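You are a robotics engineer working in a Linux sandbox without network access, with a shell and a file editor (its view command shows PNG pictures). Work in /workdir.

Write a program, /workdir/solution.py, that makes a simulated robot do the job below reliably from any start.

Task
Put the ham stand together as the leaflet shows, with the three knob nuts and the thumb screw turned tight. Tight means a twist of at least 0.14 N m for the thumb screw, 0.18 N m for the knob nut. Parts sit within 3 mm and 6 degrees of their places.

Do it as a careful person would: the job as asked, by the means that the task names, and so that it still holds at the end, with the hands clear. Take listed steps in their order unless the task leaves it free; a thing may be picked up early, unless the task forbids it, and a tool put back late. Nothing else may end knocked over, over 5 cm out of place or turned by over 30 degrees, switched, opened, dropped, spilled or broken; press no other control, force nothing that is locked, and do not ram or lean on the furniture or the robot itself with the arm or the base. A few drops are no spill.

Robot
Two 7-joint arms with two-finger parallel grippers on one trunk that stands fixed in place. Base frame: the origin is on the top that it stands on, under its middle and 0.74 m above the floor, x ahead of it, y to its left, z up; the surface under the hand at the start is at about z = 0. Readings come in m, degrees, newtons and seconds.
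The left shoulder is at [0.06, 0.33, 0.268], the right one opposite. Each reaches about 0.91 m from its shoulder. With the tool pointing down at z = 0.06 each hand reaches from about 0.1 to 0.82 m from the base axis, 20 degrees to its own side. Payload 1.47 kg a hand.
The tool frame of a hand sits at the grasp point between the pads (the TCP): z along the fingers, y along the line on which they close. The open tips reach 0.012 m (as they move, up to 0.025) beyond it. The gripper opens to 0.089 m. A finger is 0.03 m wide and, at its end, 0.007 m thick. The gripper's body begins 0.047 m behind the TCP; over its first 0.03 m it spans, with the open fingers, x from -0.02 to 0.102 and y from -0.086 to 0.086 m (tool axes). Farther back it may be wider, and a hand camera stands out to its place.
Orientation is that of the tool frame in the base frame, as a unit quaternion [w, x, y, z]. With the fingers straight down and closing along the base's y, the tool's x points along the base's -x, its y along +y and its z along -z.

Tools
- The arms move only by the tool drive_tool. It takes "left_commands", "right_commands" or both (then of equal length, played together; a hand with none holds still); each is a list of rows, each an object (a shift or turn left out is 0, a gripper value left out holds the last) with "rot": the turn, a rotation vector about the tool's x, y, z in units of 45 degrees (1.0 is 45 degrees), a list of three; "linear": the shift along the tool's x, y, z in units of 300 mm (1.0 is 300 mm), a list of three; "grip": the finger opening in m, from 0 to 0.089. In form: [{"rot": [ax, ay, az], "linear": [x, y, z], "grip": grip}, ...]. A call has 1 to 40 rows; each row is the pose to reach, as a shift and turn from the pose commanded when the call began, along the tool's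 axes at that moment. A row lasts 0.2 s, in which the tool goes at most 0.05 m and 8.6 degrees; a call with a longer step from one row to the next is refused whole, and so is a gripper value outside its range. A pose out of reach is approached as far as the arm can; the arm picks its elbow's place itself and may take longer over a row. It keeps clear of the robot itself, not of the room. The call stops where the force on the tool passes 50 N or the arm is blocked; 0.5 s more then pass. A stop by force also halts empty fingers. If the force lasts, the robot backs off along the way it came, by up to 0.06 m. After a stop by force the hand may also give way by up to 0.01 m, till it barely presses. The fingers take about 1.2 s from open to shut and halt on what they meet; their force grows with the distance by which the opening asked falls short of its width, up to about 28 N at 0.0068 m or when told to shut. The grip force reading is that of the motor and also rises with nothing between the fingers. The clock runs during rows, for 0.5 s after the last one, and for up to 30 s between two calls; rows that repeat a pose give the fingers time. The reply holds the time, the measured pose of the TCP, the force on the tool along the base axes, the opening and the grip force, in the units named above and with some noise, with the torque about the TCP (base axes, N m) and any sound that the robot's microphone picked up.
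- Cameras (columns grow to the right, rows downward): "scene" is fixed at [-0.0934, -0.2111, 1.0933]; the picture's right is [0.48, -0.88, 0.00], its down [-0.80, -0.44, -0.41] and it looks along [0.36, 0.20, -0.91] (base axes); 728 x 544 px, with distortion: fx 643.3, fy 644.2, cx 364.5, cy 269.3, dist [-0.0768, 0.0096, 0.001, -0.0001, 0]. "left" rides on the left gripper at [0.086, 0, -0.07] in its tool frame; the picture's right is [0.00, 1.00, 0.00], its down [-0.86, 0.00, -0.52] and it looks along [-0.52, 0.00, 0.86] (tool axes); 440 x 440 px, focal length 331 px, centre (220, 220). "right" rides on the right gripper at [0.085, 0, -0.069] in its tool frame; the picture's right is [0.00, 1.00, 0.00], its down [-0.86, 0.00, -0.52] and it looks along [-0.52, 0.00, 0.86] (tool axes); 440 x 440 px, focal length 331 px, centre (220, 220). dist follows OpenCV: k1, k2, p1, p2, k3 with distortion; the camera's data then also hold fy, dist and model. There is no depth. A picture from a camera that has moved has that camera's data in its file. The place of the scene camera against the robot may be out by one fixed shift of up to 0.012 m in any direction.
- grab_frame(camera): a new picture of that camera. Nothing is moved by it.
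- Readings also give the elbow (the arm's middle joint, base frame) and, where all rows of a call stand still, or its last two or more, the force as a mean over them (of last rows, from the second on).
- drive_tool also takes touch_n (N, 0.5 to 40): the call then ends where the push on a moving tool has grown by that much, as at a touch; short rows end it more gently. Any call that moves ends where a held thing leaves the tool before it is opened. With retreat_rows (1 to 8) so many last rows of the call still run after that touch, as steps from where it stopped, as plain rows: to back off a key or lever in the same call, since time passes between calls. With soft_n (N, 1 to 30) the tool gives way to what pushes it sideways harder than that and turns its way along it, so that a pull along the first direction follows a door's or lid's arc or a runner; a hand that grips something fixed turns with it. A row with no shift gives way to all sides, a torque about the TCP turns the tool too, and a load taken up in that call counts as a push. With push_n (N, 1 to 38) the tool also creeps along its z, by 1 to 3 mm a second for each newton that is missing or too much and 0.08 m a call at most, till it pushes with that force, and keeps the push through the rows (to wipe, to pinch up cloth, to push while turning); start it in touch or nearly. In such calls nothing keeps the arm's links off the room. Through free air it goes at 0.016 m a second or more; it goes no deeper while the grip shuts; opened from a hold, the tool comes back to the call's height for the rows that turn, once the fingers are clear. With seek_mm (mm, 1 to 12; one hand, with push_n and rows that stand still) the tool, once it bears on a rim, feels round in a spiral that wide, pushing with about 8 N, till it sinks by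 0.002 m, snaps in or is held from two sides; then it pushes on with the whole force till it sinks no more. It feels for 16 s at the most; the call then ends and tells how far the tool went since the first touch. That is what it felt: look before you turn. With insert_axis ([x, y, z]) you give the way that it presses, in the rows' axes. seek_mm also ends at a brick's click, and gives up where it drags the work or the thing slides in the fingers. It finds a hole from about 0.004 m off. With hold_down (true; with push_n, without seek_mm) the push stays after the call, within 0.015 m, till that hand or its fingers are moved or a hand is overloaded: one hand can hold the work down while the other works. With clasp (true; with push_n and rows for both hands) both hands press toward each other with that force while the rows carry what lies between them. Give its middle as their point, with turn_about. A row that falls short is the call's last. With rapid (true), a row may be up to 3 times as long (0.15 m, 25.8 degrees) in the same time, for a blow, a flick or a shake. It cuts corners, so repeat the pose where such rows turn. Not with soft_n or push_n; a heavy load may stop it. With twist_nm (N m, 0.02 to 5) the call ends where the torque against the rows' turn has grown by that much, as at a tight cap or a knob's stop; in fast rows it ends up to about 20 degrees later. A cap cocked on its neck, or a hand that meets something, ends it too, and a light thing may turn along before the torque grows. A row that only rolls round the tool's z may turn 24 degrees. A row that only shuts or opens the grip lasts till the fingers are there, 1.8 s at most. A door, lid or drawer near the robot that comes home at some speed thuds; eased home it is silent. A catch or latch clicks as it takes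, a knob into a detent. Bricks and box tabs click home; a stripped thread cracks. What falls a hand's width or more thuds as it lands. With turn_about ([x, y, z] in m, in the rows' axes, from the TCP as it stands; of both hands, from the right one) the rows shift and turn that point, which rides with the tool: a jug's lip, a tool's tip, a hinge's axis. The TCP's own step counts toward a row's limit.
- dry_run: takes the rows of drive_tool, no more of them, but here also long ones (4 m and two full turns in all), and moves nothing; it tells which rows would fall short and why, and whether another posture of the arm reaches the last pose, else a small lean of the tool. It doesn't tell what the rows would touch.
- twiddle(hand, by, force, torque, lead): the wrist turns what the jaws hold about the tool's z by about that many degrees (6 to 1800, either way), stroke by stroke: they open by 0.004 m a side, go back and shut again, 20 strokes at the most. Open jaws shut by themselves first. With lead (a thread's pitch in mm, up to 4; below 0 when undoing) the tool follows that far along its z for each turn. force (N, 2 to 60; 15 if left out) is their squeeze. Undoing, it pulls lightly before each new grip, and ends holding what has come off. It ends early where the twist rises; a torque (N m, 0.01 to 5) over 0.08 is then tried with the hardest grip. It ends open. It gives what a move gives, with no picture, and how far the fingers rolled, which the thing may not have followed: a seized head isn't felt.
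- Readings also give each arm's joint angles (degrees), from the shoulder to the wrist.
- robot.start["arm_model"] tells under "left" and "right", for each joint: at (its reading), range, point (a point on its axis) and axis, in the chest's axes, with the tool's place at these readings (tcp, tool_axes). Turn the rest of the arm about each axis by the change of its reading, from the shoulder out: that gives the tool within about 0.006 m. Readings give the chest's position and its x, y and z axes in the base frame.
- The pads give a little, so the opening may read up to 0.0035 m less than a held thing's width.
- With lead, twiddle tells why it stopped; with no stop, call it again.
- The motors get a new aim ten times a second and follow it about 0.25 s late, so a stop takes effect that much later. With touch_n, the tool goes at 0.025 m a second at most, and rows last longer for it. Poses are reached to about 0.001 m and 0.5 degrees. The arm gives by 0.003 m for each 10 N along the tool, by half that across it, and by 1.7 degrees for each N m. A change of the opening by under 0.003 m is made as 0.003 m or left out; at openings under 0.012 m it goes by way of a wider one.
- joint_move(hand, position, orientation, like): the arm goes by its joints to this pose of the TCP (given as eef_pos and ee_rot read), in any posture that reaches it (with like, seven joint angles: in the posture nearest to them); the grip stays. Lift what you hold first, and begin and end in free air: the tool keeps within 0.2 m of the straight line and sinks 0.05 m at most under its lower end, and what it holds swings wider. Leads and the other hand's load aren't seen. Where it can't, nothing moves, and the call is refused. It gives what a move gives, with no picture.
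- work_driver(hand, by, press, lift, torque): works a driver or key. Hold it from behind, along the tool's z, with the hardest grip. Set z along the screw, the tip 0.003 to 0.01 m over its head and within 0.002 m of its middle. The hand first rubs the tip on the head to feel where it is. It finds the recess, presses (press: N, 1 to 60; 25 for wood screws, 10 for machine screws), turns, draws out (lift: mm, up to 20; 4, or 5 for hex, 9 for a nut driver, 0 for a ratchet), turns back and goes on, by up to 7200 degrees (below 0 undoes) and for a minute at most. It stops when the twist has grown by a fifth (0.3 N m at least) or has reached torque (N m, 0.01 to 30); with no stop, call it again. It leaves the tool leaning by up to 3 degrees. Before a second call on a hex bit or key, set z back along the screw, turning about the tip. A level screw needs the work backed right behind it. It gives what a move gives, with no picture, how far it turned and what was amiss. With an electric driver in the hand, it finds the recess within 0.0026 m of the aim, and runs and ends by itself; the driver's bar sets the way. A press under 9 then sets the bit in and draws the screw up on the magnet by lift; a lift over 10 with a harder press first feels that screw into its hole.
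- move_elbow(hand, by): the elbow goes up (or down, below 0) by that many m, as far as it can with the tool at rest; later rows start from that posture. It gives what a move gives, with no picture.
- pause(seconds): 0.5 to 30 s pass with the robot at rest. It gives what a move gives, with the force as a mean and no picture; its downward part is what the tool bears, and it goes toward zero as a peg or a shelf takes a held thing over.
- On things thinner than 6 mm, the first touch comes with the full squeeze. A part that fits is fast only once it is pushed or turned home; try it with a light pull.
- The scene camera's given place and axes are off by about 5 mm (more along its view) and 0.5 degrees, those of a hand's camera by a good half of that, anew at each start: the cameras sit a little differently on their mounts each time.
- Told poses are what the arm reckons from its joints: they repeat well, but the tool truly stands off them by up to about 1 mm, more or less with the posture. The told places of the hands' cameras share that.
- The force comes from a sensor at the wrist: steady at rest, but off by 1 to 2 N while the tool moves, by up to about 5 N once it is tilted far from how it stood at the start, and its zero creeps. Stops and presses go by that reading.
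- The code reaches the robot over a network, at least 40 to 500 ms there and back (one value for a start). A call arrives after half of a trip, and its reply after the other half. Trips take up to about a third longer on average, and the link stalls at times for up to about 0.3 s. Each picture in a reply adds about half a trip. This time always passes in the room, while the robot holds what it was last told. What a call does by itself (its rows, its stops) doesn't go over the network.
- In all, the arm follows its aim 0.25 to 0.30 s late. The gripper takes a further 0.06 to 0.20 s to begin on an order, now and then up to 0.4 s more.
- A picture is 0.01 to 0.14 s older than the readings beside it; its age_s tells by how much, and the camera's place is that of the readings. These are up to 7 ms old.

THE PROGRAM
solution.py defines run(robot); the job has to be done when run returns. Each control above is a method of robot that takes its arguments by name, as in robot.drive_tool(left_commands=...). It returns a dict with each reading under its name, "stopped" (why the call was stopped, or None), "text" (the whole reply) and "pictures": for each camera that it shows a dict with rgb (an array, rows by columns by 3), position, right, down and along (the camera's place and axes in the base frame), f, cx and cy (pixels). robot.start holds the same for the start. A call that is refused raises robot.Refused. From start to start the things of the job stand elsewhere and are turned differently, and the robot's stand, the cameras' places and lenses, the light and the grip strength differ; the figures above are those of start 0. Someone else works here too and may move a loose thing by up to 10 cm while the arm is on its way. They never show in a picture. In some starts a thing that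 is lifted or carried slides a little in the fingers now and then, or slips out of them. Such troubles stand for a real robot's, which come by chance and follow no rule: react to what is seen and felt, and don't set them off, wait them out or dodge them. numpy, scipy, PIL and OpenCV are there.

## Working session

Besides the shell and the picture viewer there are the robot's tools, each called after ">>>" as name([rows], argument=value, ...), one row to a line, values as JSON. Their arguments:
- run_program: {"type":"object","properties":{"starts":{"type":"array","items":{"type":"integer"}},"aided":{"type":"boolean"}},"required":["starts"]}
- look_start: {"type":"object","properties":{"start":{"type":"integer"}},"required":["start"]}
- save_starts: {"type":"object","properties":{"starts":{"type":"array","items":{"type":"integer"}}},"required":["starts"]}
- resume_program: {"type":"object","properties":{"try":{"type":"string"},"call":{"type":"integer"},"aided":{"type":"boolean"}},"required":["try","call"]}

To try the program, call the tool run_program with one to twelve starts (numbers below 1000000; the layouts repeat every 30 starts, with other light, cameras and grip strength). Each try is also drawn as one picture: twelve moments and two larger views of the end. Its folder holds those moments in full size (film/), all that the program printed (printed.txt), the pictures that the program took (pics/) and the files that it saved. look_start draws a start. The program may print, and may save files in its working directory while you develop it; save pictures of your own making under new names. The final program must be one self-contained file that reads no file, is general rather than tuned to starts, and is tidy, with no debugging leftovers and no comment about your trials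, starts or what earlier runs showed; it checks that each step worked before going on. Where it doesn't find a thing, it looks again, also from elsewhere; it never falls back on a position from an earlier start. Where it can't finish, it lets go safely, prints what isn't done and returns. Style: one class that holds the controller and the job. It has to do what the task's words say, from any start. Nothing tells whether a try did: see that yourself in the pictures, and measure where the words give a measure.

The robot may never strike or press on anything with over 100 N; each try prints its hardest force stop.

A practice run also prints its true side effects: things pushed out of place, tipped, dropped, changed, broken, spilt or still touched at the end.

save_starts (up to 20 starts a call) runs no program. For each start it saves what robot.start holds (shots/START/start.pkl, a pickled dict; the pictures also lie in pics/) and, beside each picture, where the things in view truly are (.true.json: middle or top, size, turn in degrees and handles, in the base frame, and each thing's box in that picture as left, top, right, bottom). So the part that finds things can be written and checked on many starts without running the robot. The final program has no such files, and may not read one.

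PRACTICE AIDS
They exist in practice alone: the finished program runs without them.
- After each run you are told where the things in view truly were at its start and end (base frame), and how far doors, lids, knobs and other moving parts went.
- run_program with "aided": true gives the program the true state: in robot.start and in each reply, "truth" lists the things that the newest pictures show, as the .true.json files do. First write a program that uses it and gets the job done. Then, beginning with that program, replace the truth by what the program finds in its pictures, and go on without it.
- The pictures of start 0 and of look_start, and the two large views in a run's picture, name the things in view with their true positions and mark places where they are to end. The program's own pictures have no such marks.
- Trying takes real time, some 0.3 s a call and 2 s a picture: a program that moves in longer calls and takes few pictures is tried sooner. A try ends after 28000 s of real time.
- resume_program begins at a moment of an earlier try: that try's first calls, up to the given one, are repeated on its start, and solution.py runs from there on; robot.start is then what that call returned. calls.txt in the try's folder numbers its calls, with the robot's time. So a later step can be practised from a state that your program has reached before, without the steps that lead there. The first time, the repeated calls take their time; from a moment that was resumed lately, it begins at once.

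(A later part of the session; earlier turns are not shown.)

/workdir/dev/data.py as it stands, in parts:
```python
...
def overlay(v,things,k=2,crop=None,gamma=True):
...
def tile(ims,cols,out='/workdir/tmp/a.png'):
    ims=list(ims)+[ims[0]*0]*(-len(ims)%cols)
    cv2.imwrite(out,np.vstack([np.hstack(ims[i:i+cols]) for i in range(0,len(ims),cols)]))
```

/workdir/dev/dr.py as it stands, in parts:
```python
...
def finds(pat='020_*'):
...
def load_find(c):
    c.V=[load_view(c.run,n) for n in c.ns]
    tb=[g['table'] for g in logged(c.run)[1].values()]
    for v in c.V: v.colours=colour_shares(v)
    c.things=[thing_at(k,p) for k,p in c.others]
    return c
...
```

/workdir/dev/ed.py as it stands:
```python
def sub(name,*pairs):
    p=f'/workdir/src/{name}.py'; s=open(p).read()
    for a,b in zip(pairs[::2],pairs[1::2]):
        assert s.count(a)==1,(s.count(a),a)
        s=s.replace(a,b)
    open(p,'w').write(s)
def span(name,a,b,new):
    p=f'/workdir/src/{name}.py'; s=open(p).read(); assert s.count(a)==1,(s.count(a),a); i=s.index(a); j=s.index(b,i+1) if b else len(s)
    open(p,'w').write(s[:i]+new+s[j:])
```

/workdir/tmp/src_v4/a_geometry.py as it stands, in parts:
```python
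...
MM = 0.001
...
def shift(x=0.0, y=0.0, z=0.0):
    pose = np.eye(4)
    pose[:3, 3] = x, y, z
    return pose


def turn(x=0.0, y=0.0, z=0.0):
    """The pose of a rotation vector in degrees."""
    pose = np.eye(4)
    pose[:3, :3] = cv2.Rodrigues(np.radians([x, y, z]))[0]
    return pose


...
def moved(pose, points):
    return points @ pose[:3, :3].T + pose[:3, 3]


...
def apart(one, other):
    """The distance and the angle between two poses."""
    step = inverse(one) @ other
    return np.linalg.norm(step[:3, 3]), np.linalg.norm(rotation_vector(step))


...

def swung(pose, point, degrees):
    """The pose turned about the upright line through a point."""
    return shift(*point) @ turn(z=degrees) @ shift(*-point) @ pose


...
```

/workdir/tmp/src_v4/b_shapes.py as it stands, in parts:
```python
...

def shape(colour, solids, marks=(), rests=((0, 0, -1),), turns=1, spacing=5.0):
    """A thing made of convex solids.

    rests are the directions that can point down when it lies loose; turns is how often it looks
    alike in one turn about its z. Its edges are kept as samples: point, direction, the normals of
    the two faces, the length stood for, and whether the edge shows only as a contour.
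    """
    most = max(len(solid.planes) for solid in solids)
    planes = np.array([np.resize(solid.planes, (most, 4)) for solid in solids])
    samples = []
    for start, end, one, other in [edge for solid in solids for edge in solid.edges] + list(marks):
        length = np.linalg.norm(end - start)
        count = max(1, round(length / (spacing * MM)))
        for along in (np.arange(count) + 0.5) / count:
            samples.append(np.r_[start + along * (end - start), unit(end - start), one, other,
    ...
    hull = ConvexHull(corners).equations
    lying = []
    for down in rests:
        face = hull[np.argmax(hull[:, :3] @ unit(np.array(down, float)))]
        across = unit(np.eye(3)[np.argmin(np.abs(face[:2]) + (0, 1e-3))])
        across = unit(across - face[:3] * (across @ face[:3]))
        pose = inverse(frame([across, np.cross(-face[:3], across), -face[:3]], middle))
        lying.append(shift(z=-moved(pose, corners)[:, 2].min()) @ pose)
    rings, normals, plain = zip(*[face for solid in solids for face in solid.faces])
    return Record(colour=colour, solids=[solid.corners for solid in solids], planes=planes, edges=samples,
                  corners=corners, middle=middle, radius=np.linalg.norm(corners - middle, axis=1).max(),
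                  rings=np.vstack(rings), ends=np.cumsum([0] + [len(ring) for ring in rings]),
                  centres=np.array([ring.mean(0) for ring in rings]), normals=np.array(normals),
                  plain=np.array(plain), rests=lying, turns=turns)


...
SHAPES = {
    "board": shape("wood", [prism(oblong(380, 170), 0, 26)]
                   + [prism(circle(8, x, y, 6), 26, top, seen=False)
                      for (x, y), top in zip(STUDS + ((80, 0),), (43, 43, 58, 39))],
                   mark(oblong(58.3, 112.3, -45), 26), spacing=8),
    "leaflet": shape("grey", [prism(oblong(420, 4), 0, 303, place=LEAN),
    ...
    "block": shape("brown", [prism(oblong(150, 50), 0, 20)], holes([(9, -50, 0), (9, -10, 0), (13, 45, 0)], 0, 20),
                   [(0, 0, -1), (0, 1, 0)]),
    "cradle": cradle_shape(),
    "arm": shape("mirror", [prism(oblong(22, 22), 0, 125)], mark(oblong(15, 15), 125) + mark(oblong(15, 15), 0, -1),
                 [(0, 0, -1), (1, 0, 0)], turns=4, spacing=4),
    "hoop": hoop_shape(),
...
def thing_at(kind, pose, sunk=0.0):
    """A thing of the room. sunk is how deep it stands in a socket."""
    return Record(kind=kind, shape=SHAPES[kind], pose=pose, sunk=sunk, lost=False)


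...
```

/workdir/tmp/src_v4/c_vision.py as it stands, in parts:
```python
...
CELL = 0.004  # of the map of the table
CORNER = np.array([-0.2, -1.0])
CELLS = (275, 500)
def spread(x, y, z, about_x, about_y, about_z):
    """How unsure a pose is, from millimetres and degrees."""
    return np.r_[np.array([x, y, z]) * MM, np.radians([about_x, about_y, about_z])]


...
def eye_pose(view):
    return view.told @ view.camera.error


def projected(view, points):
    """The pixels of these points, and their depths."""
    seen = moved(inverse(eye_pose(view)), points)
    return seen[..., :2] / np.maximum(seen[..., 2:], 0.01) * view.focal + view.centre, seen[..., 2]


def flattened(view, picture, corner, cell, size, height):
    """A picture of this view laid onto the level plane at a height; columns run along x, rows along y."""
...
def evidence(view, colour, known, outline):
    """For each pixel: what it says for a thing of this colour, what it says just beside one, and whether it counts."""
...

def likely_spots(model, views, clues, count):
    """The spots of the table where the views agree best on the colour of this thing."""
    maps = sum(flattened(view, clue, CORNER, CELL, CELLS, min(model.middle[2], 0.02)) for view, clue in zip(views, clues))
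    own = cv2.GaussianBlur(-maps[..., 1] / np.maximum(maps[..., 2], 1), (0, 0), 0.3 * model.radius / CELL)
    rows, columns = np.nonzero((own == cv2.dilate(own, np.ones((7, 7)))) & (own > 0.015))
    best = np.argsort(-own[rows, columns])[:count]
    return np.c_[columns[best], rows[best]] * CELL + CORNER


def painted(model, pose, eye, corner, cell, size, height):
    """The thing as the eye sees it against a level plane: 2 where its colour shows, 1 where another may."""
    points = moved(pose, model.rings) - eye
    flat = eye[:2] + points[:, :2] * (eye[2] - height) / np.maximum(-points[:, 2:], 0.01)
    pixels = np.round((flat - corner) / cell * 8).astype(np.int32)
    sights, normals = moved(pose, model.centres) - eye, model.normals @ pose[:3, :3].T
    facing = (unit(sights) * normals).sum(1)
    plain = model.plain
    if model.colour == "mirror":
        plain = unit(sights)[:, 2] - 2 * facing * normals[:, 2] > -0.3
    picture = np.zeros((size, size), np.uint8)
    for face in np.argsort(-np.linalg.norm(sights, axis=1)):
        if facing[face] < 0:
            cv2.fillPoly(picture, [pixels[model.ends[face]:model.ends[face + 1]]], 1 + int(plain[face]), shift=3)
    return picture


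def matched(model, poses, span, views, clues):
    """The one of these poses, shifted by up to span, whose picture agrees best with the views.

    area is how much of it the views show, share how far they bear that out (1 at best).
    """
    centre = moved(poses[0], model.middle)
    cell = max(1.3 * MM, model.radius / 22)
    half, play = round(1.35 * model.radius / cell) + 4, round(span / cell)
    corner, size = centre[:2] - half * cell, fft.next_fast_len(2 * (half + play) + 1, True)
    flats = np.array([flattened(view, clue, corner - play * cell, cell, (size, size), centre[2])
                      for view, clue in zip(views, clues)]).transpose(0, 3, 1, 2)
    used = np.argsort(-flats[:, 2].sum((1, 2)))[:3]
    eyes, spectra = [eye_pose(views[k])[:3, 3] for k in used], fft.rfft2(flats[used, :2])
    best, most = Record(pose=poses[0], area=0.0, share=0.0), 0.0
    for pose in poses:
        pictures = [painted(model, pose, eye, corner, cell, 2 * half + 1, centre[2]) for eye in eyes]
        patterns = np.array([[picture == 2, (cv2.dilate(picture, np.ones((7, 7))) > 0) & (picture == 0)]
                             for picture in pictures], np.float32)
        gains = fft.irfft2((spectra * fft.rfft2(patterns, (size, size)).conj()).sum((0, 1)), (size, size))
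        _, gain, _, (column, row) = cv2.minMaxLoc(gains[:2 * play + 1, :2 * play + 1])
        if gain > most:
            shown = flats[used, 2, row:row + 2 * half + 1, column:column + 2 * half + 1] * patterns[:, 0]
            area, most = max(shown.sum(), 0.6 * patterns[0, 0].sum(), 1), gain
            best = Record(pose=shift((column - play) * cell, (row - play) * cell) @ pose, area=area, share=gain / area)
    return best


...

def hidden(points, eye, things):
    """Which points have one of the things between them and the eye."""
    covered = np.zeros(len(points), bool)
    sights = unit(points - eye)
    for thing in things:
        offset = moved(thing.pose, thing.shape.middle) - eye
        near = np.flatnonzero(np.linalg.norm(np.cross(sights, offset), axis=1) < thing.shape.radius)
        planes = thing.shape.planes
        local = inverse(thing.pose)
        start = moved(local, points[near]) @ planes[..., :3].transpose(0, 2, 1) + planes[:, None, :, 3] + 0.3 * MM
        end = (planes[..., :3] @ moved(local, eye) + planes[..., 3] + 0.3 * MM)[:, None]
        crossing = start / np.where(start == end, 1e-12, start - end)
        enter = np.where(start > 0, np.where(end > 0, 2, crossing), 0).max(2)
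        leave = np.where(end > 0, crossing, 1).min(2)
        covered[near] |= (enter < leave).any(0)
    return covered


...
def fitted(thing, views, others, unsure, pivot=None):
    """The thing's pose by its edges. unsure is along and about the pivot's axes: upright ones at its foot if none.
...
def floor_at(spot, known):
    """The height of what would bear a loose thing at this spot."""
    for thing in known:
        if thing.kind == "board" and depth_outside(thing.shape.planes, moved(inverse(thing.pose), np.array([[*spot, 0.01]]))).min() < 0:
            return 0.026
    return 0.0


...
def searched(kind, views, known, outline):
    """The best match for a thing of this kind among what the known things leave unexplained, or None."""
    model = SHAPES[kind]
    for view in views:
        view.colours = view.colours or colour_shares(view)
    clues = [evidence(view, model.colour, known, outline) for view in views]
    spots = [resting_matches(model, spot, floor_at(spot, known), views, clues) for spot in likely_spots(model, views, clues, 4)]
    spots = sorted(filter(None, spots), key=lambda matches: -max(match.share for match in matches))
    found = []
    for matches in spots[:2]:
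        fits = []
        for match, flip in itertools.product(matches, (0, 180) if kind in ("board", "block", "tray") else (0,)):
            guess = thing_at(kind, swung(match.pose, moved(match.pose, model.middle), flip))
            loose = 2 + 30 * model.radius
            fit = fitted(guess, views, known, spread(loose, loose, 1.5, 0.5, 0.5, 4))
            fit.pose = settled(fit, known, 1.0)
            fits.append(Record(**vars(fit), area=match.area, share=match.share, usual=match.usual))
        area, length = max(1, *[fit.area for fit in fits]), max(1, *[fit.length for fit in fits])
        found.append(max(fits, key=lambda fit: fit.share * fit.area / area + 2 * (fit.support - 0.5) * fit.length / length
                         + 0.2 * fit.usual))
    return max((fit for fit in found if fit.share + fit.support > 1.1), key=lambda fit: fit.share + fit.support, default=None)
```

View /workdir/tmp/a.png

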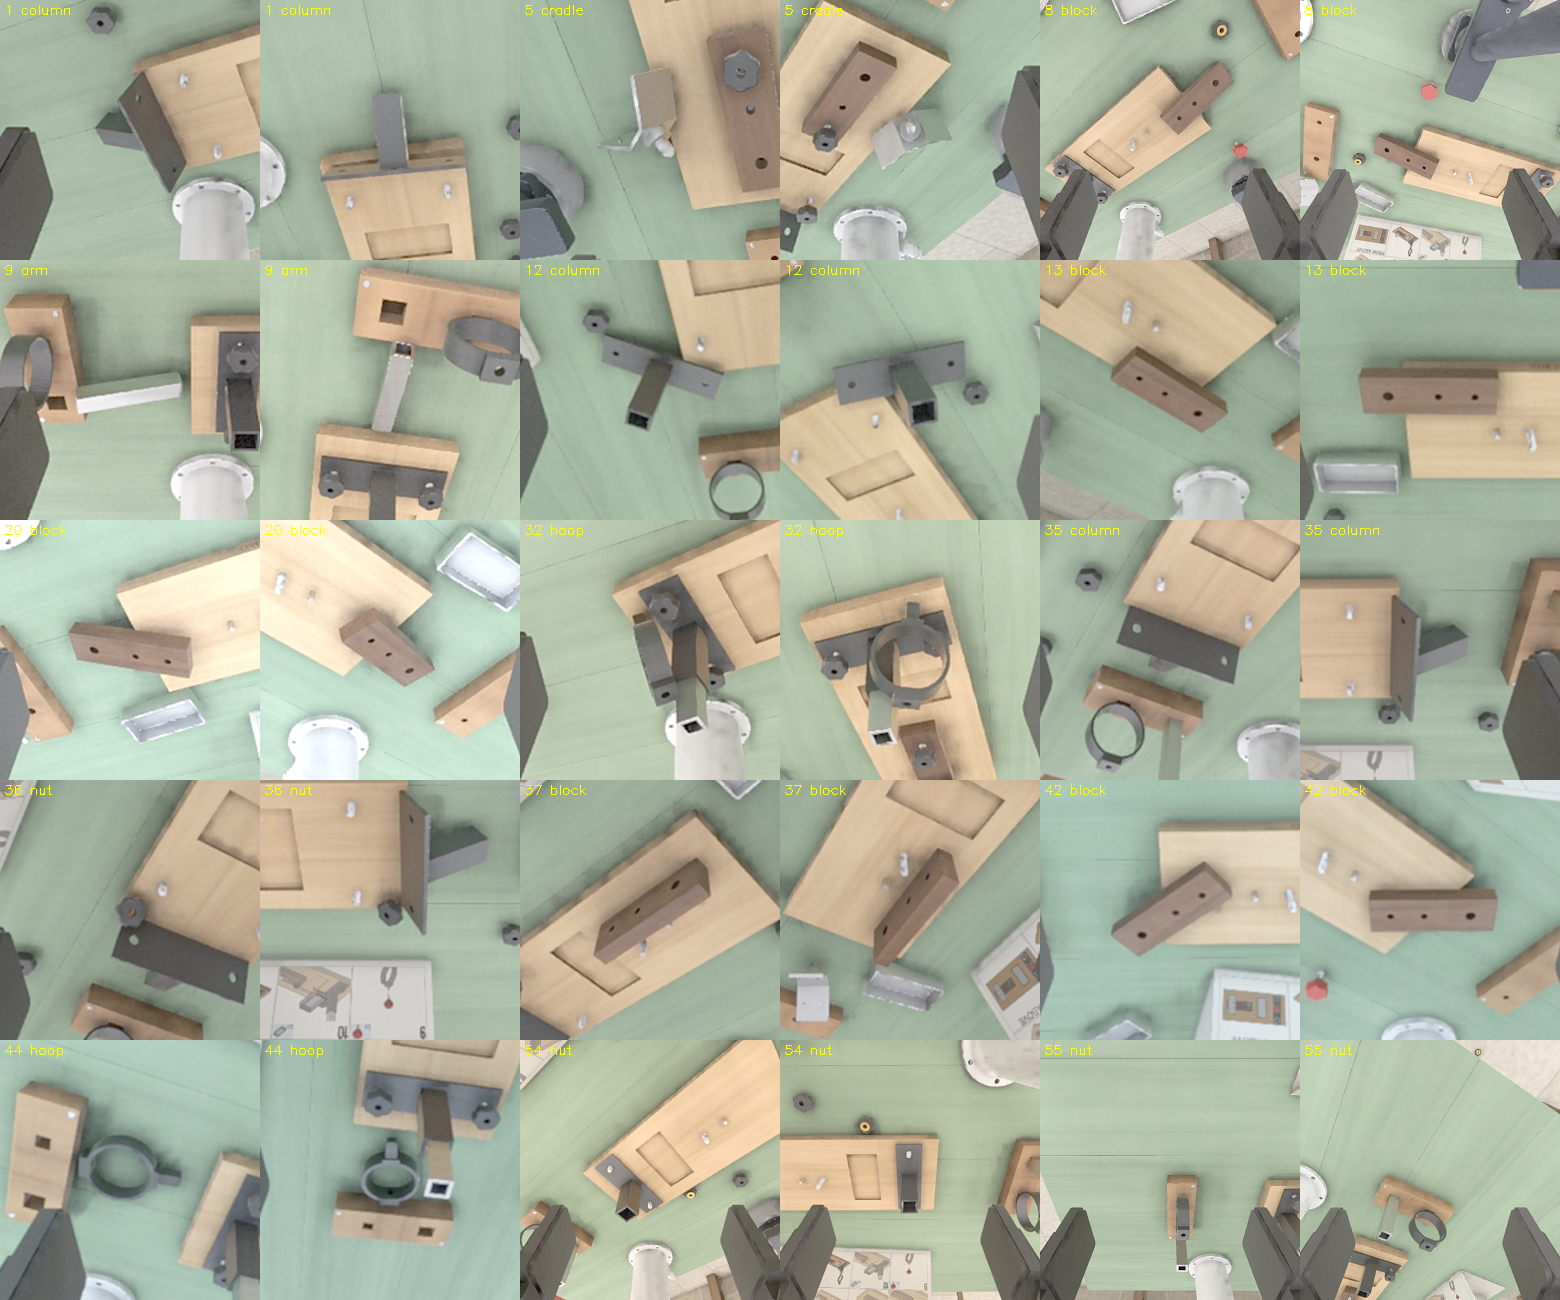

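```bash
cd /workdir; cat dev/sl.py; grep -h -B2 "slipped out" runs/01[5-8]_*/dbg.txt runs/020_*/dbg.txt | grep -v "^--$" | cut -c1-150 | sed 's/ F \[.*//' | tail -60; grep -c "slipped out" runs/01[5-8]_*/dbg.txt | tr '\n' ' '
```

```text
# what follows each slip
import sys,re
for d in sys.argv[1:]:
    L=open(f'/workdir/runs/{d}/dbg.txt').read().splitlines(); on=0
    for l in L:
        if 'TROUBLE' in l and re.search('slipped|left the tool|not where|not seen',l): on=2; print('##',d,l[:80]); continue
        if on and l.startswith('== STEP'): continue
        if on and (l.startswith(('-- grasp','STOCK','!!','   fit','   found')) or 'vantage' in l and 'joint' not in l):
            print('  ',re.sub(r' F \[.*','',l).replace(', ',' ')[:150])
            if l.startswith('-- grasp'): on=1
            elif on==1 and l.startswith('   fit'): on=0
103 207s drive move<pick l 5  [88.6, 174.1, 83.8] y-83.8
104 209s drive travel<put_down l 16  [196.3, 159.0, 182.2] y-57.0
!! TROUBLE the nut slipped out of the fingers
517 1089s drive fingers<grasp l 1  [104.8, -125.3, 50.7] y-64.4
518 1091s drive move<pick l 5  [104.8, -124.7, 100.9] y-64.4
!! TROUBLE the screw slipped out of the fingers
44 94s drive move<pick l 5  [413.1, -17.0, 131.6] y-2.1
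45 95s drive travel<set_in l 13  [360.0, -65.2, 165.2] y-31.4
!! TROUBLE the column slipped out of the fingers
285 772s drive fingers<grasp r 1  [460.9, -38.6, 50.6] y59.7
286 773s drive move<pick r 5  [460.6, -38.6, 100.4] y59.7
!! TROUBLE the cradle slipped out of the fingers
54 117s drive move<pick l 5  [70.2, 582.8, 141.3] y106.4
55 120s drive travel<set_in l 17  [146.8, 557.1, 280.1] y102.9
!! TROUBLE the column slipped out of the fingers
318 783s drive move<pick r 5  [344.1, -237.6, 101.9] y150.2
319 785s drive travel<set_in r 10  [355.6, -104.3, 127.8] y163.7
!! TROUBLE the cradle slipped out of the fingers
350 848s drive move<pick r 5  [430.2, -279.0, 101.7] y60.3
351 851s drive travel<set_in r 17  [303.2, 51.4, 144.6] y172.0
!! TROUBLE the cradle slipped out of the fingers
67 141s drive move<pick r 5  [156.5, 255.1, 86.1] y-10.8
68 143s drive travel<put_down r 11  [260.0, -69.1, 89.6] y27.0
!! TROUBLE the nut slipped out of the fingers
364 793s drive move<pick r 5  [418.4, -308.4, 100.4] y12.5
365 795s drive travel<set_in r 11  [339.1, -29.1, 137.8] y2.8
!! TROUBLE the cradle slipped out of the fingers
393 841s drive fingers<grasp r 1  [430.7, -100.1, 50.6] y60.0
394 842s drive move<pick r 5  [430.9, -100.5, 100.8] y60.0
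!! TROUBLE the cradle slipped out of the fingers
70 159s drive fingers<grasp r 1  [474.0, 66.0, 36.2] y25.1
71 161s drive move<pick r 5  [473.7, 65.6, 86.5] y25.1
!! TROUBLE the nut slipped out of the fingers
   fit 2 block held 0.85/0.85 L1114 [-0.4, 0.8, -0.1] 0.3d err [0.6, -0.5, -0.2] yaw0 tilt 0/0
39 84s drive move<put_down r 3  [628.6, -138.5, 43.8] y-60.1
!! TROUBLE the block slipped out of the fingers
285 603s drive fingers<grasp r 1  [517.3, -100.8, 33.5] y84.2
286 604s drive move<pick r 5  [517.5, -100.8, 83.4] y84.2
!! TROUBLE the dish slipped out of the fingers
runs/015_start61/dbg.txt:0 runs/016_start0/dbg.txt:0 runs/017_start0/dbg.txt:0 runs/018_start101/dbg.txt:0 runs/018_start108/dbg.txt:1 runs/018_start115/dbg.txt:1 runs/018_start119/dbg.txt:0 runs/018_start90/dbg.txt:0 runs/018_start91/dbg.txt:1 runs/018_start92/dbg.txt:0 runs/018_start94/dbg.txt:1 runs/018_start95/dbg.txt:3 runs/018_start96/dbg.txt:0 runs/018_start97/dbg.txt:3 runs/018_start98/dbg.txt:1 
```

```bash
cd /workdir; export OMP_NUM_THREADS=1 OPENBLAS_NUM_THREADS=1; grep -E "fit 7[2-9]|grasp arm|fit 8[01]|above" runs/020_start137/dbg.txt | tail -14| cut -c1-130; grep -E "fit 7[4-8]|grasp hoop" runs/020_start141/dbg.txt | cut -c1-130; awk '/STEP drip/{f=1} f' runs/020_start130/dbg.txt | grep -vE "^[0-9]+ (pic|[0-9]+s drive (travel|move))" | sed 's/ T \[.*\] w/ w/; s/, / /g' | cut -c1-140 | tail -32
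```

```text
-- grasp arm left lean 30 > 60 w 0.022
   fit 75 arm  0.81/0.99 L481 [-0.4, 0.6, 5.8] 2.0d err [-1.1, 2.2, 1.8] yaw-4 tilt 92/90
   fit 76 arm  0.98/0.98 L589 [0.2, 0.1, -0.0] 0.0d err [-0.9, 2.3, 1.7] yaw-4 tilt 92/90
   fit 77 arm held 0.83/0.85 L748 [-2.6, 0.0, 0.7] 1.0d err [-1.8, -0.2, -2.4] yaw0 tilt 1/178
   fit 78 board  0.00/0.00 L0 NONE
   fit 80 arm held 0.90/0.91 L747 [-0.1, 0.2, 0.1] 0.1d err [-0.8, 0.4, -3.0] yaw-0 tilt 0/179
   fit 81 board  0.00/0.00 L0 NONE
   above [-0.2, 0.3, 9.2]
   above [-0.6, 0.7, 2.9]
   above [-0.4, 0.9, 2.6]
   above [1.1, 0.3, -1.9]
   above [-0.3, -0.8, 9.5]
   above [0.1, 0.0, 1.9]
   above [-0.2, 0.4, 1.5]
-- grasp hoop left lean 0 > 0 w 0.022
-- grasp hoop left lean 30 > 60 w 0.078
   fit 74 hoop  0.71/0.71 L1207 [0.2, 0.4, -0.1] 0.8d err [-2.6, 24.2, -0.1] yaw24 tilt 90/90
   fit 75 hoop  0.67/0.66 L1537 [-0.3, 0.2, -0.1] 0.4d err [-2.9, 24.4, -0.2] yaw20 tilt 90/90
   fit 76 hoop held 0.74/0.75 L1964 [-0.1, 0.1, -0.1] 0.6d err [-0.6, -0.4, -24.9] yaw-0 tilt 1/179
   fit 77 board  0.00/0.00 L0 NONE
== STEP drip dish after call 196
!! TROUBLE no hand can move the dish
== STEP drip dish after call 196
-- grasp dish right lean 8 > 0 w 0.055600000000000004
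   fit 49 dish  0.53/0.66 L943 [-1.0 8.8 -0.1] 5.4d err [2.3 -4.7 -17.6] yaw-1 tilt 4/0
   fit 50 dish  0.54/0.57 L1166 [-0.3 0.0 0.3] 0.5d err [1.9 -4.7 -17.4] yaw-1 tilt 4/0
202 408s drive feel<grasp r 8 {'touch_n': 6} [293.3 110.9 45.8] y-177.2 F [0.0 0.9 5.2] w 0.0728 2.0 j [23 -9 119]  
203 409s drive fingers<grasp r 1  [293.2 114.4 49.5] y-176.9 F [-0.6 3.38 7.6] w 0.056 23.6 j [23 -9 119]  
204 410s drive feel<pick r 3 {'touch_n': 12} [292.6 110.8 50.2] y-177.1 F [-0.2 2.1 3.4] w 0.056 24.3 j [23 -9 118]  
   fit 51 dish held 0.37/0.57 L1531 NONE
209 418s drive feel<set_in r 13 {'touch_n': 3} [294.0 110.6 50.1] y-177.2 F [0.1 0.7 0.1] w 0.056 24.1 j [23 -10 118] stopped in row 13 (rig
210 419s drive fingers<release r 1  [294.0 110.6 50.0] y-177.2 F [-0.1 0.25 0.2] w 0.0675 0.1 j [23 -10 118]  
!! TROUBLE the dish is not seen in the fingers
== STEP drip dish after call 211
   fit 52 board  0.85/0.85 L1492 [0.1 0.3 -0.0] 0.0d err [-0.1 0.3 0.2] yaw-0 tilt 0/0
   fit 53 dish  0.35/0.81 L623 [-1.8 3.8 -6.3] 6.3d err [-2.8 -9.9 -12.1] yaw0 tilt 5/0
   misfit drip dish [-2.7 -1.6 -6.3] 3.7 False
215 429s joint travel<vantage r 0  [313.0 106.9 171.5] y36.3 F [-0.1 0.5 -0.2] w 0.0885 0.1 j [10 1 114]  
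   fit 54 board  0.82/0.82 L2666 [-0.1 -0.1 -0.1] 0.0d err [-0.2 0.3 0.2] yaw-0 tilt 0/0
   fit 55 dish  0.68/0.68 L1206 [-0.4 -0.0 -0.0] 0.7d err [-3.3 -10.0 -12.2] yaw0 tilt 5/0
   misfit drip dish [-2.8 -2.1 -6.3] 3.3 False
   fit 56 board  0.75/0.74 L3895 [-0.0 -0.0 -0.1] 0.0d err [-0.2 0.3 0.1] yaw-0 tilt 0/0
   fit 57 dish  0.56/0.54 L1780 [-0.2 -0.0 0.0] 0.4d err [-3.5 -10.0 -12.3] yaw-0 tilt 5/0
   misfit drip dish [-2.7 -2.4 -6.3] 3.1 False
-- grasp dish right lean 5 > 0 w 0.0023
   fit 58 dish  0.59/0.71 L885 [5.2 10.0 8.1] 2.9d err [1.7 -0.0 -4.1] yaw-0 tilt 2/0
!! TROUBLE the dish lies otherwise than was planned for
!!!! FAILED drip dish
224 449s joint travel<park r 0  [570.6 -398.9 203.9] y72.4 F [0.1 0.6 -0.1] w 0.0179 0.0 j [12 0 106]  
226 454s joint travel<park r 0  [190.1 -855.7 279.6] y-37.7 F [0.0 0.6 0.0] w 0.0179 0.1 j [14 -2 91]  
228 460s joint travel<park r 0  [-360.6 -684.3 350.4] y-140.0 F [-0.2 0.6 0.1] w 0.0179 0.1 j [15 -4 77]  
END 459.5 wall 1389
```

```bash
cd /workdir; mkdir -p tmp/src_v5; cp src/*.py tmp/src_v5/; cat dev/ed.py; grep -l "searched\|take_stock" dev/*.py; cat dev/t5.py; ls tmp/*.pkl | head -3
```

```text
def sub(name,*pairs):
    p=f'/workdir/src/{name}.py'; s=open(p).read()
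    for a,b in zip(pairs[::2],pairs[1::2]):
        assert s.count(a)==1,(s.count(a),a)
        s=s.replace(a,b)
    open(p,'w').write(s)
def span(name,a,b,new):
    p=f'/workdir/src/{name}.py'; s=open(p).read(); assert s.count(a)==1,(s.count(a),a); i=s.index(a); j=s.index(b,i+1) if b else len(s)
    open(p,'w').write(s[:i]+new+s[j:])
dev/a1.py
dev/a2.py
dev/debug.py
dev/fake.py
dev/map.py
dev/t1.py
dev/t2.py
dev/t3.py
dev/v2.py
# residuals of each finger outline, after calibration against surveys; and free-z errors
exec(open('/workdir/dev/data.py').read()); src('a_geometry','b_shapes','c_vision','d_arms','e_job')
np.set_printoptions(precision=2,suppress=True,linewidth=200)
R=[];Z=[];CE=[]
for j in eval(sys.argv[1]):
    d=SURVEYS[j]; V,cams,T=views_of(d); n=int(d.split('start')[1])
    H={'board':.058,'column':.085,'block':.02}
    TH=[thing_at(KIND[t['name']],truepose(t)) for t in T if KIND.get(t['name']) in H]
    K=[thing_at(k,P) for k,P in pickle.load(open(f'/workdir/tmp/known{j}.pkl','rb'))[0][3:] if k in('tray','rack','leaflet')]
    for t in K: t.pose=settled(t,[],1)
    for h in HANDS:
        own=[v for v in V if v.hand==h]; calibrate(own,TH+K); calibrate(own,TH+K); CE.append(np.r_[cams[h].error[:3,3]*1000,rotation_vector(cams[h].error)])
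        rr=[]
        for v in own:
            s=edge_samples(v,v.riders[0],[],3); k=(s.strengths*np.exp(-.5*s.places**2)).argmax(1); r=s.places[np.arange(len(k)),k]
            loc=moved(inverse(v.tool),s.points)*1000; out=np.c_[loc,r*np.sign((s.slopes@v.tool[:3,:3])[:,1]*loc[:,1]),r*np.sign((s.slopes@v.tool[:3,:3])[:,2])]
            R.append(out[np.abs(r)<1.5])
        for t in TH:
            f=fitted(t,own,TH+K,spread(3,3,3,.05,.05,1))
            if f.length>300: Z.append((t.kind,f.pose[2,3]*1000))
R=np.vstack(R); print('cam mean',np.mean(CE,0),'sd',np.std(CE,0))
for k in ('board','column','block'): z=[b for a,b in Z if a==k]; print(k,len(z),np.median(z).round(2),np.std(z).round(2))
ay=np.abs(R[:,1])-44.4
for name,m,c in (('inner long',(R[:,0]<-13.9),3),('inner tip',(ay<1)&(R[:,0]>-13),3),('tip',(np.abs(R[:,0]-14.3)<.05),4),('outer',(R[:,0]>14.9),3)):
    key={'inner long':2,'inner tip':0,'tip':1,'outer':2}[name]; q=np.abs(R[m,key]) if key==1 else R[m,key]; mid=np.median(q)
    print(name,m.sum(),'%.2f %.2f sd %.2f'%(np.median(R[m,c][q<mid]),np.median(R[m,c][q>=mid]),R[m,c].std()))
tmp/cams.pkl
tmp/known0.pkl
tmp/known1.pkl
```

```bash
cd /workdir; export OMP_NUM_THREADS=1 OPENBLAS_NUM_THREADS=1; cat > tmp/ed1.py <<'E'
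exec(open('/workdir/dev/ed.py').read())
sub('a_geometry','''def swung(pose, point, degrees):
    """The pose turned about the upright line through a point."""
    return shift(*point) @ turn(z=degrees) @ shift(*-point) @ pose
''','''def swung(pose, point, z, x=0.0, y=0.0):
    """The pose turned about a point, by a rotation vector in the base's axes."""
    return shift(*point) @ turn(x, y, z) @ shift(*-point) @ pose
''')
sub('b_shapes','turns=1, spacing=5.0):','turns=1, over=False, spacing=5.0):',
'''    alike in one turn about its z. Its edges are kept as samples: point, direction, the normals of
    the two faces, the length stood for, and whether the edge shows only as a contour.
''','''    alike in one turn about its z, over whether it is the same upside down. Its edges are kept as
    samples: point, direction, the normals of the two faces, the length stood for, and whether the
    edge shows only as a contour.
''',
'''    rings, normals, plain = zip(''','''    twins = [swung(turn(z=-360 * k / turns), middle, 0, flip) for flip in (0, 180)[:1 + over] for k in range(turns)]
    rings, normals, plain = zip(''',
'rests=lying, turns=turns)','rests=lying, turns=turns, twins=twins)',
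'[(0, 0, -1), (0, 1, 0)]),','[(0, 0, -1), (0, 1, 0)], over=True),','turns=4, spacing=4','turns=4, over=True, spacing=4')
span('c_vision','def likely_spots','def painted','''def likely_spots(model, views, clues, heights):
    """The four points, at these heights, where the views agree best on the colour of this thing."""
    maps = [sum(flattened(view, clue, CORNER, CELL, CELLS, height) for view, clue in zip(views, clues)) for height in heights]
    levels = np.array([cv2.GaussianBlur(-one[..., 1] / np.maximum(one[..., 2], 1), (0, 0), 0.3 * model.radius / CELL) for one in maps])
    own = levels.max(0)
    rows, columns = np.nonzero((own == cv2.dilate(own, np.ones((7, 7)))) & (own > 0.015))
    spots = np.c_[np.c_[columns, rows] * CELL + CORNER, heights[levels.argmax(0)[rows, columns]]]
    return spots[np.argsort(-own[rows, columns])[:4]]


''')
span('c_vision','def matched','def hidden','''def matched(model, poses, span, views, clues, rises=(0.0,)):
    """These poses, each shifted by up to span and by one of the rises till its picture agrees best with the views.

    The best comes first. area is how much of the thing the views show, share how far they bear that out (1 at best).
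    """
    centre = moved(poses[0], model.middle)
    cell = max(1.3 * MM, model.radius / 22)
    half, play = round(1.35 * model.radius / cell) + 4, round(span / cell)
    corner, size = centre[:2] - half * cell, fft.next_fast_len(2 * (half + play) + 1, True)
    flats = np.array([[flattened(view, clue, corner - play * cell, cell, (size, size), centre[2] + rise)
                       for view, clue in zip(views, clues)] for rise in rises]).transpose(0, 1, 4, 2, 3)
    used = np.argsort(-flats[:, :, 2].sum((0, 2, 3)))[:3]
    eyes, spectra = [eye_pose(views[k])[:3, 3] for k in used], fft.rfft2(flats[:, used, :2])
    found = []
    for pose in poses:
        pictures = [painted(model, pose, eye, corner, cell, 2 * half + 1, centre[2]) for eye in eyes]
        patterns = np.array([[picture == 2, (cv2.dilate(picture, np.ones((7, 7))) > 0) & (picture == 0)]
                             for picture in pictures], np.float32)
        gains = fft.irfft2((spectra * fft.rfft2(patterns, (size, size)).conj()).sum((1, 2)), (size, size))
        gains = gains[:, :2 * play + 1, :2 * play + 1]
        gains[moved(pose, model.corners)[:, 2].min() + rises < -0.004 - 0.1 * model.radius] = -1e9
        storey, row, column = np.unravel_index(gains.argmax(), gains.shape)
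        shown = flats[storey, used, 2, row:row + 2 * half + 1, column:column + 2 * half + 1] * patterns[:, 0]
        area = max(shown.sum(), 0.6 * patterns[0, 0].sum(), 1)
        found.append(Record(pose=shift((column - play) * cell, (row - play) * cell, rises[storey]) @ pose,
                            area=area, share=gains.max() / area))
    return sorted(found, key=lambda match: -match.share * match.area)


def resting_matches(model, spot, floor, views, clues):
    """For each way that the thing can rest, the best match near a spot."""
    found = []
    for way, rest in enumerate(model.rests):
        yaws = np.arange(0, 360 / (model.turns if way == 0 else 1), 15)
        match = matched(model, [shift(*spot[:2], floor) @ turn(z=yaw) @ rest for yaw in yaws],
                        0.012 + 0.6 * model.radius, views, clues)[0]
        if match.share > 0.1:
            middle = moved(match.pose, model.middle)
            found.append(matched(model, [swung(match.pose, middle, yaw) for yaw in range(-9, 10, 3)],
                                 0.004 + 0.15 * model.radius, views, clues)[0])
            found[-1].usual = way == 0
    return found


def tumbled_matches(model, spot, views, clues):
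    """The best matches near a spot that differ from each other, with the thing turned any way."""
    poses = [shift(*spot) @ turn(z=yaw) @ turn(y=tilt) @ turn(z=spin) @ shift(*-model.middle)
             for tilt in range(0, 181, 18) for yaw in range(0, 360, 18)
             for spin in np.linspace(0, 360 / model.turns, math.ceil(0.1 + 19.8 * math.sin(math.radians(tilt)) / model.turns), False)]
    stride, found = 0.003 + 0.08 * model.radius, []
    for match in matched(model, poses, 0.012 + 0.5 * model.radius, views, clues, stride * np.arange(-2, 5))[:300]:
        if len(found) < 12 and all(apart(match.pose @ twin, other.pose)[1] > 30 for other in found for twin in model.twins):
            found.append(match)
    for angle in (9, 4):
        found = [matched(model, [swung(match.pose, moved(match.pose, model.middle), *spin)
                                 for spin in itertools.product((0, -angle, angle), repeat=3)],
                         stride, views, clues, stride * angle / 18 * np.arange(-1, 2))[0] for match in found]
    return found


''')
sub('c_vision','likely_spots(model, views, clues, 4)','likely_spots(model, views, clues, np.array([min(model.middle[2], 0.02)]))','floor_at(spot, known), views, clues) for','floor_at(spot[:2], known), views, clues) for')
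E
python3 tmp/ed1.py; cat > dev/dr3.py <<'E'
# candidates of the general search for each logged find
exec(open("/workdir/dev/dr.py").read().split("\nif __name__")[0])
def wrong(c,pose):
    sh=SHAPES[c.kind]; d=1000*math.dist(moved(pose,sh.middle),c.T['centre']); tl=math.degrees(math.acos(np.clip(pose[2,2],-1,1)))
    dt=min(abs(tl-c.T['tilt']),abs(180-tl-c.T['tilt']) if c.kind in('arm','block') else 999); return d,dt
if __name__=='__main__':
  C=finds()
  for j in eval(sys.argv[1]):
    c=C[j]
    if c.kind=='board' or not c.T: continue
    load_find(c); model=SHAPES[c.kind]; t0=time.time()
    clues=[evidence(v,model.colour,c.things,c.outline) for v in c.V]
    spots=likely_spots(model,c.V,clues,min(model.middle[2],.02)+np.array([0,.025,.05]))
    ds=[1000*math.dist(s,c.T['centre']) for s in spots]; k=int(np.argmin(ds))
    M=tumbled_matches(model,spots[k],c.V,clues); t1=time.time(); R=[]
    for m in M:
        g=thing_at(c.kind,m.pose); f=fitted(g,c.V,c.things,spread(3,3,3,4,4,4),shift(*moved(m.pose,model.middle))); m2=matched(model,[f.pose],.002,c.V,clues)[0]
        R.append((f.support,f.length,m2.share,m2.area,*wrong(c,f.pose)))
    R=np.array(R); sc=R[:,2]*R[:,3]/R[:,3].max()+2*(R[:,0]-.5)*R[:,1]/R[:,1].max(); o=np.argsort(-sc); good=(R[:,4]<3.5)&(R[:,5]<5)
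    f=lambda i:'#%d %.2f s%.2f L%.0f sh%.2f A%.0f d%.1f t%.0f'%(i,sc[i],*R[i])
    print(j,c.kind,c.T['tilt'],len(c.V),'spot',k,'%.0f'%ds[k],'%.0f+%.0fs'%(t1-t0,time.time()-t1),'OK ' if good[o[0]] else 'BAD',f(o[0]),'|',next((f(i) for i in o if good[i]!=good[o[0]]),''),flush=True)
E
(timeout 560 python3 dev/dr3.py "range(0,71,2)" > tmp/o0.txt 2>&1 & timeout 560 python3 dev/dr3.py "range(1,71,2)" > tmp/o1.txt 2>&1; wait); sort -n tmp/o0.txt tmp/o1.txt
```

```text
0 nut 180 2 spot 0 12 1+0s BAD #0 1.22 s0.86 L339 sh0.85 A702 d1.5 t8 | #3 1.17 s0.86 L326 sh0.83 A699 d1.2 t3
1 column 116 3 spot 0 14 1+1s OK  #0 1.20 s0.86 L1362 sh0.54 A1838 d0.7 t0 | #8 0.33 s0.48 L1243 sh0.36 A1821 d7.8 t2
2 block 0 2 spot 0 4 2+0s OK  #3 1.56 s0.88 L714 sh0.86 A1579 d1.8 t0 | #11 0.90 s0.62 L682 sh0.73 A1497 d11.2 t9
3 block 180 2 spot 0 6 2+0s OK  #8 1.60 s0.88 L813 sh0.84 A1558 d2.0 t0 | #2 1.20 s0.68 L813 sh0.84 A1545 d2.5 t19
4 nut 0 2 spot 0 204 1+0s BAD #3 0.24 s0.31 L335 sh0.62 A1633 d227.8 t30 | 
5 cradle 115 3 spot 0 8 2+1s OK  #0 1.19 s0.81 L971 sh0.63 A1229 d0.7 t0 | #4 0.29 s0.50 L900 sh0.30 A1362 d40.2 t13
6 column 0 2 spot 0 24 1+1s OK  #8 1.39 s0.91 L1112 sh0.66 A1140 d0.4 t0 | #1 0.67 s0.63 L1067 sh0.54 A1050 d11.4 t20
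9 arm 74 3 spot 1 13 1+1s OK  #1 1.25 s0.78 L712 sh0.95 A1159 d2.8 t0 | #8 0.84 s0.67 L748 sh0.58 A1307 d4.4 t1
10 dish 0 2 spot 0 28 1+0s OK  #2 1.49 s0.90 L781 sh0.97 A1472 d0.7 t0 | #11 1.44 s0.86 L804 sh0.95 A1506 d1.9 t6
11 dish 0 2 spot 0 7 1+0s OK  #1 1.37 s0.84 L789 sh0.97 A1451 d1.4 t4 | #0 1.15 s0.77 L435 sh0.95 A1698 d5.0 t170
12 column 13 3 spot 0 40 1+1s OK  #0 1.33 s0.82 L1669 sh0.76 A1717 d0.5 t0 | #2 0.10 s0.39 L1458 sh0.30 A1818 d45.9 t70
13 block 0 3 spot 0 34 2+1s OK  #1 1.51 s0.93 L1261 sh0.65 A2467 d1.0 t0 | #6 0.88 s0.63 L1224 sh0.73 A2148 d5.6 t28
14 dish 0 2 spot 0 3 1+0s OK  #3 1.36 s0.85 L684 sh0.98 A1377 d0.7 t0 | #0 1.30 s0.91 L375 sh0.97 A1645 d0.8 t179
15 column 0 2 spot 2 61 1+1s OK  #0 1.09 s0.79 L1237 sh0.53 A1115 d0.5 t0 | #5 0.58 s0.57 L982 sh0.50 A1095 d6.4 t4
16 block 0 2 spot 0 6 2+1s OK  #0 1.39 s0.87 L880 sh0.65 A1587 d0.8 t0 | #4 0.96 s0.65 L867 sh0.77 A1364 d8.4 t26
18 arm 90 2 spot 0 9 1+0s OK  #0 1.36 s0.87 L470 sh0.98 A782 d1.1 t2 | #2 1.23 s0.81 L461 sh0.95 A782 d5.2 t1
19 nut 0 2 spot 0 2 1+0s BAD #0 1.53 s0.85 L129 sh0.93 A583 d8.0 t7 | 
20 block 16 3 spot 0 38 2+1s OK  #0 1.41 s0.92 L1174 sh0.60 A2206 d2.1 t0 | #11 0.78 s0.65 L1003 sh0.53 A2292 d9.2 t7
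21 nut 180 2 spot 2 15 1+0s BAD #0 0.88 s0.88 L199 sh0.47 A856 d2.7 t5 | #7 0.75 s0.83 L187 sh0.42 A883 d2.5 t3
22 arm 90 2 spot 0 9 1+0s OK  #4 1.41 s0.82 L570 sh0.97 A765 d1.3 t0 | #0 1.23 s0.73 L562 sh0.81 A930 d7.5 t0
28 arm 90 2 spot 1 9 1+0s OK  #1 1.58 s0.89 L530 sh0.98 A792 d1.7 t0 | #3 1.12 s0.74 L472 sh0.81 A797 d15.6 t20
29 nut 0 2 spot 0 3 1+0s OK  #0 1.32 s0.73 L318 sh0.90 A1206 d2.5 t3 | #9 1.12 s0.63 L318 sh0.90 A1199 d3.2 t27
30 block 16 2 spot 0 18 2+0s OK  #2 1.25 s0.86 L888 sh0.60 A1448 d1.2 t1 | #7 0.95 s0.75 L805 sh0.60 A1379 d2.7 t6
31 cradle 13 3 spot 0 15 2+1s OK  #0 1.54 s0.80 L942 sh0.94 A1491 d1.5 t0 | #4 0.50 s0.43 L914 sh0.66 A1439 d4.2 t23
32 hoop 19 3 spot 0 14 3+1s OK  #0 1.12 s0.79 L1208 sh0.60 A980 d1.7 t1 | #9 0.89 s0.71 L1146 sh0.53 A1004 d6.1 t6
33 dish 0 2 spot 0 5 1+0s OK  #8 1.45 s0.82 L820 sh0.96 A1403 d1.2 t0 | #0 1.43 s0.88 L539 sh0.96 A1598 d1.3 t178
34 dish 0 2 spot 0 3 1+0s OK  #2 1.36 s0.82 L885 sh0.98 A1376 d1.3 t0 | #0 1.22 s0.84 L556 sh0.92 A1608 d3.8 t177
35 column 116 3 spot 0 12 1+1s OK  #2 1.00 s0.81 L1587 sh0.41 A1719 d1.0 t0 | #7 0.37 s0.51 L1633 sh0.37 A1594 d14.1 t18
36 nut 38 3 spot 0 5 1+1s OK  #0 1.22 s0.78 L467 sh0.74 A1730 d0.5 t1 | #8 0.90 s0.61 L491 sh0.75 A1623 d2.0 t18
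37 block 90 3 spot 0 26 2+1s OK  #1 0.90 s0.93 L1152 sh0.08 A1999 d1.2 t0 | #3 0.30 s0.65 L1069 sh0.06 A1586 d15.1 t33
38 dish 0 2 spot 0 1 1+0s OK  #1 1.54 s0.88 L904 sh0.96 A1460 d0.9 t2 | #0 1.40 s0.91 L574 sh0.94 A1627 d0.8 t178
39 column 0 2 spot 0 54 1+1s OK  #8 0.95 s0.85 L845 sh0.45 A1173 d2.1 t0 | #7 0.48 s0.57 L1099 sh0.39 A1181 d3.8 t7
40 nut 0 2 spot 0 2 1+0s OK  #0 1.23 s0.73 L307 sh0.81 A1215 d2.0 t4 | #9 1.19 s0.69 L335 sh0.82 A1184 d2.0 t13
41 nut 0 2 spot 0 1 1+0s OK  #5 1.36 s0.75 L340 sh0.93 A1137 d2.3 t3 | #2 1.32 s0.71 L362 sh0.92 A1136 d2.5 t7
42 block 0 3 spot 0 31 2+1s OK  #1 1.40 s0.91 L1054 sh0.64 A2388 d1.2 t0 | #7 0.77 s0.60 L1137 sh0.61 A2183 d4.4 t28
43 arm 90 2 spot 0 10 1+0s OK  #1 1.36 s0.84 L631 sh0.93 A758 d0.9 t0 | #0 1.10 s0.69 L565 sh0.79 A973 d9.2 t0
44 hoop 90 2 spot 1 35 2+1s BAD #0 0.53 s0.55 L873 sh0.47 A1517 d13.9 t12 | 
51 hoop 90 2 spot 1 25 2+1s OK  #0 1.14 s0.75 L872 sh0.68 A1424 d0.6 t0 | #2 0.84 s0.71 L804 sh0.48 A1424 d24.4 t0
52 dish 0 2 spot 0 2 1+0s OK  #1 1.50 s0.84 L897 sh0.97 A1493 d1.7 t1 | #0 1.38 s0.85 L589 sh0.96 A1664 d1.8 t180
53 dish 0 2 spot 0 8 1+0s OK  #2 1.40 s0.85 L859 sh0.99 A1238 d1.4 t0 | #0 1.35 s0.88 L540 sh0.98 A1534 d1.4 t180
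59 block 0 2 spot 0 3 2+1s OK  #2 1.68 s0.91 L743 sh0.86 A1553 d1.0 t0 | #8 1.00 s0.61 L749 sh0.79 A1545 d6.7 t8
60 column 116 3 spot 0 24 1+1s OK  #10 1.26 s0.88 L1422 sh0.56 A1818 d0.9 t0 | #7 0.43 s0.53 L1335 sh0.41 A1692 d6.8 t1
61 nut 0 2 spot 0 63 1+0s BAD #7 0.25 s0.33 L334 sh0.60 A1421 d76.7 t55 | 
62 block 0 2 spot 0 7 2+0s OK  #0 1.46 s0.86 L786 sh0.79 A1494 d0.9 t0 | #6 0.95 s0.60 L697 sh0.78 A1511 d6.2 t3
63 nut 0 2 spot 0 180 1+0s BAD #2 0.44 s0.43 L330 sh0.57 A1529 d188.0 t68 | 
64 cradle 0 3 spot 0 12 2+1s OK  #0 1.59 s0.83 L1030 sh0.97 A1853 d1.4 t0 | #8 1.19 s0.67 L1019 sh0.90 A1858 d2.1 t7
65 dish 0 2 spot 0 3 1+0s OK  #9 1.37 s0.81 L861 sh0.98 A1378 d1.1 t0 | #0 1.24 s0.79 L544 sh0.97 A1617 d1.1 t180
66 dish 0 2 spot 0 3 1+0s BAD #11 1.27 s0.96 L403 sh0.97 A1628 d1.6 t180 | 
67 block 15 3 spot 0 13 2+1s OK  #2 1.35 s0.89 L1213 sh0.59 A2374 d0.3 t0 | #1 0.76 s0.62 L1211 sh0.53 A2459 d6.8 t4
68 nut 180 2 spot 1 27 1+0s BAD #8 0.54 s0.75 L302 sh0.05 A725 d5.0 t23 | 
69 arm 90 2 spot 0 9 1+0s OK  #3 1.53 s0.85 L538 sh0.99 A811 d0.9 t2 | #2 1.41 s0.82 L533 sh0.96 A792 d3.8 t7
70 hoop 94 3 spot 0 35 3+1s OK  #0 0.80 s0.81 L1453 sh0.18 A1225 d0.4 t0 | #3 0.10 s0.54 L1260 sh0.05 A890 d22.5 t15
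```

```bash
cd /workdir; export OMP_NUM_THREADS=1 OPENBLAS_NUM_THREADS=1; cat > dev/dr4.py <<'E'
exec(open("/workdir/dev/dr.py").read().split("\nif __name__")[0])
C=finds(); ims=[]
for j in map(int,sys.argv[1:]):
    c=load_find(C[j]); model=SHAPES[c.kind]
    clues=[evidence(v,model.colour,c.things,c.outline) for v in c.V]
    spots=likely_spots(model,c.V,clues,min(model.middle[2],.02)+np.array([0,.025,.05]))
    for v,cl in list(zip(c.V,clues))[:2]:
        im=overlay(v,[],1).copy(); e=np.dstack([(1-cl[...,2])*120,np.clip(cl[...,0],0,1)*255,np.clip(-cl[...,0],0,1)*120]).astype(np.uint8)
        for k,s in enumerate(spots):
            p=projected(v,s)[0].astype(int); cv2.putText(im,str(k),(p[0]-4,p[1]+4),0,.5,(0,0,255),2)
        ims+=[cv2.resize(x,(330,330)) for x in (im,e)]
tile(ims,4)
E
python3 dev/dr4.py 4 63 68 37
```

```text
(no output)
```

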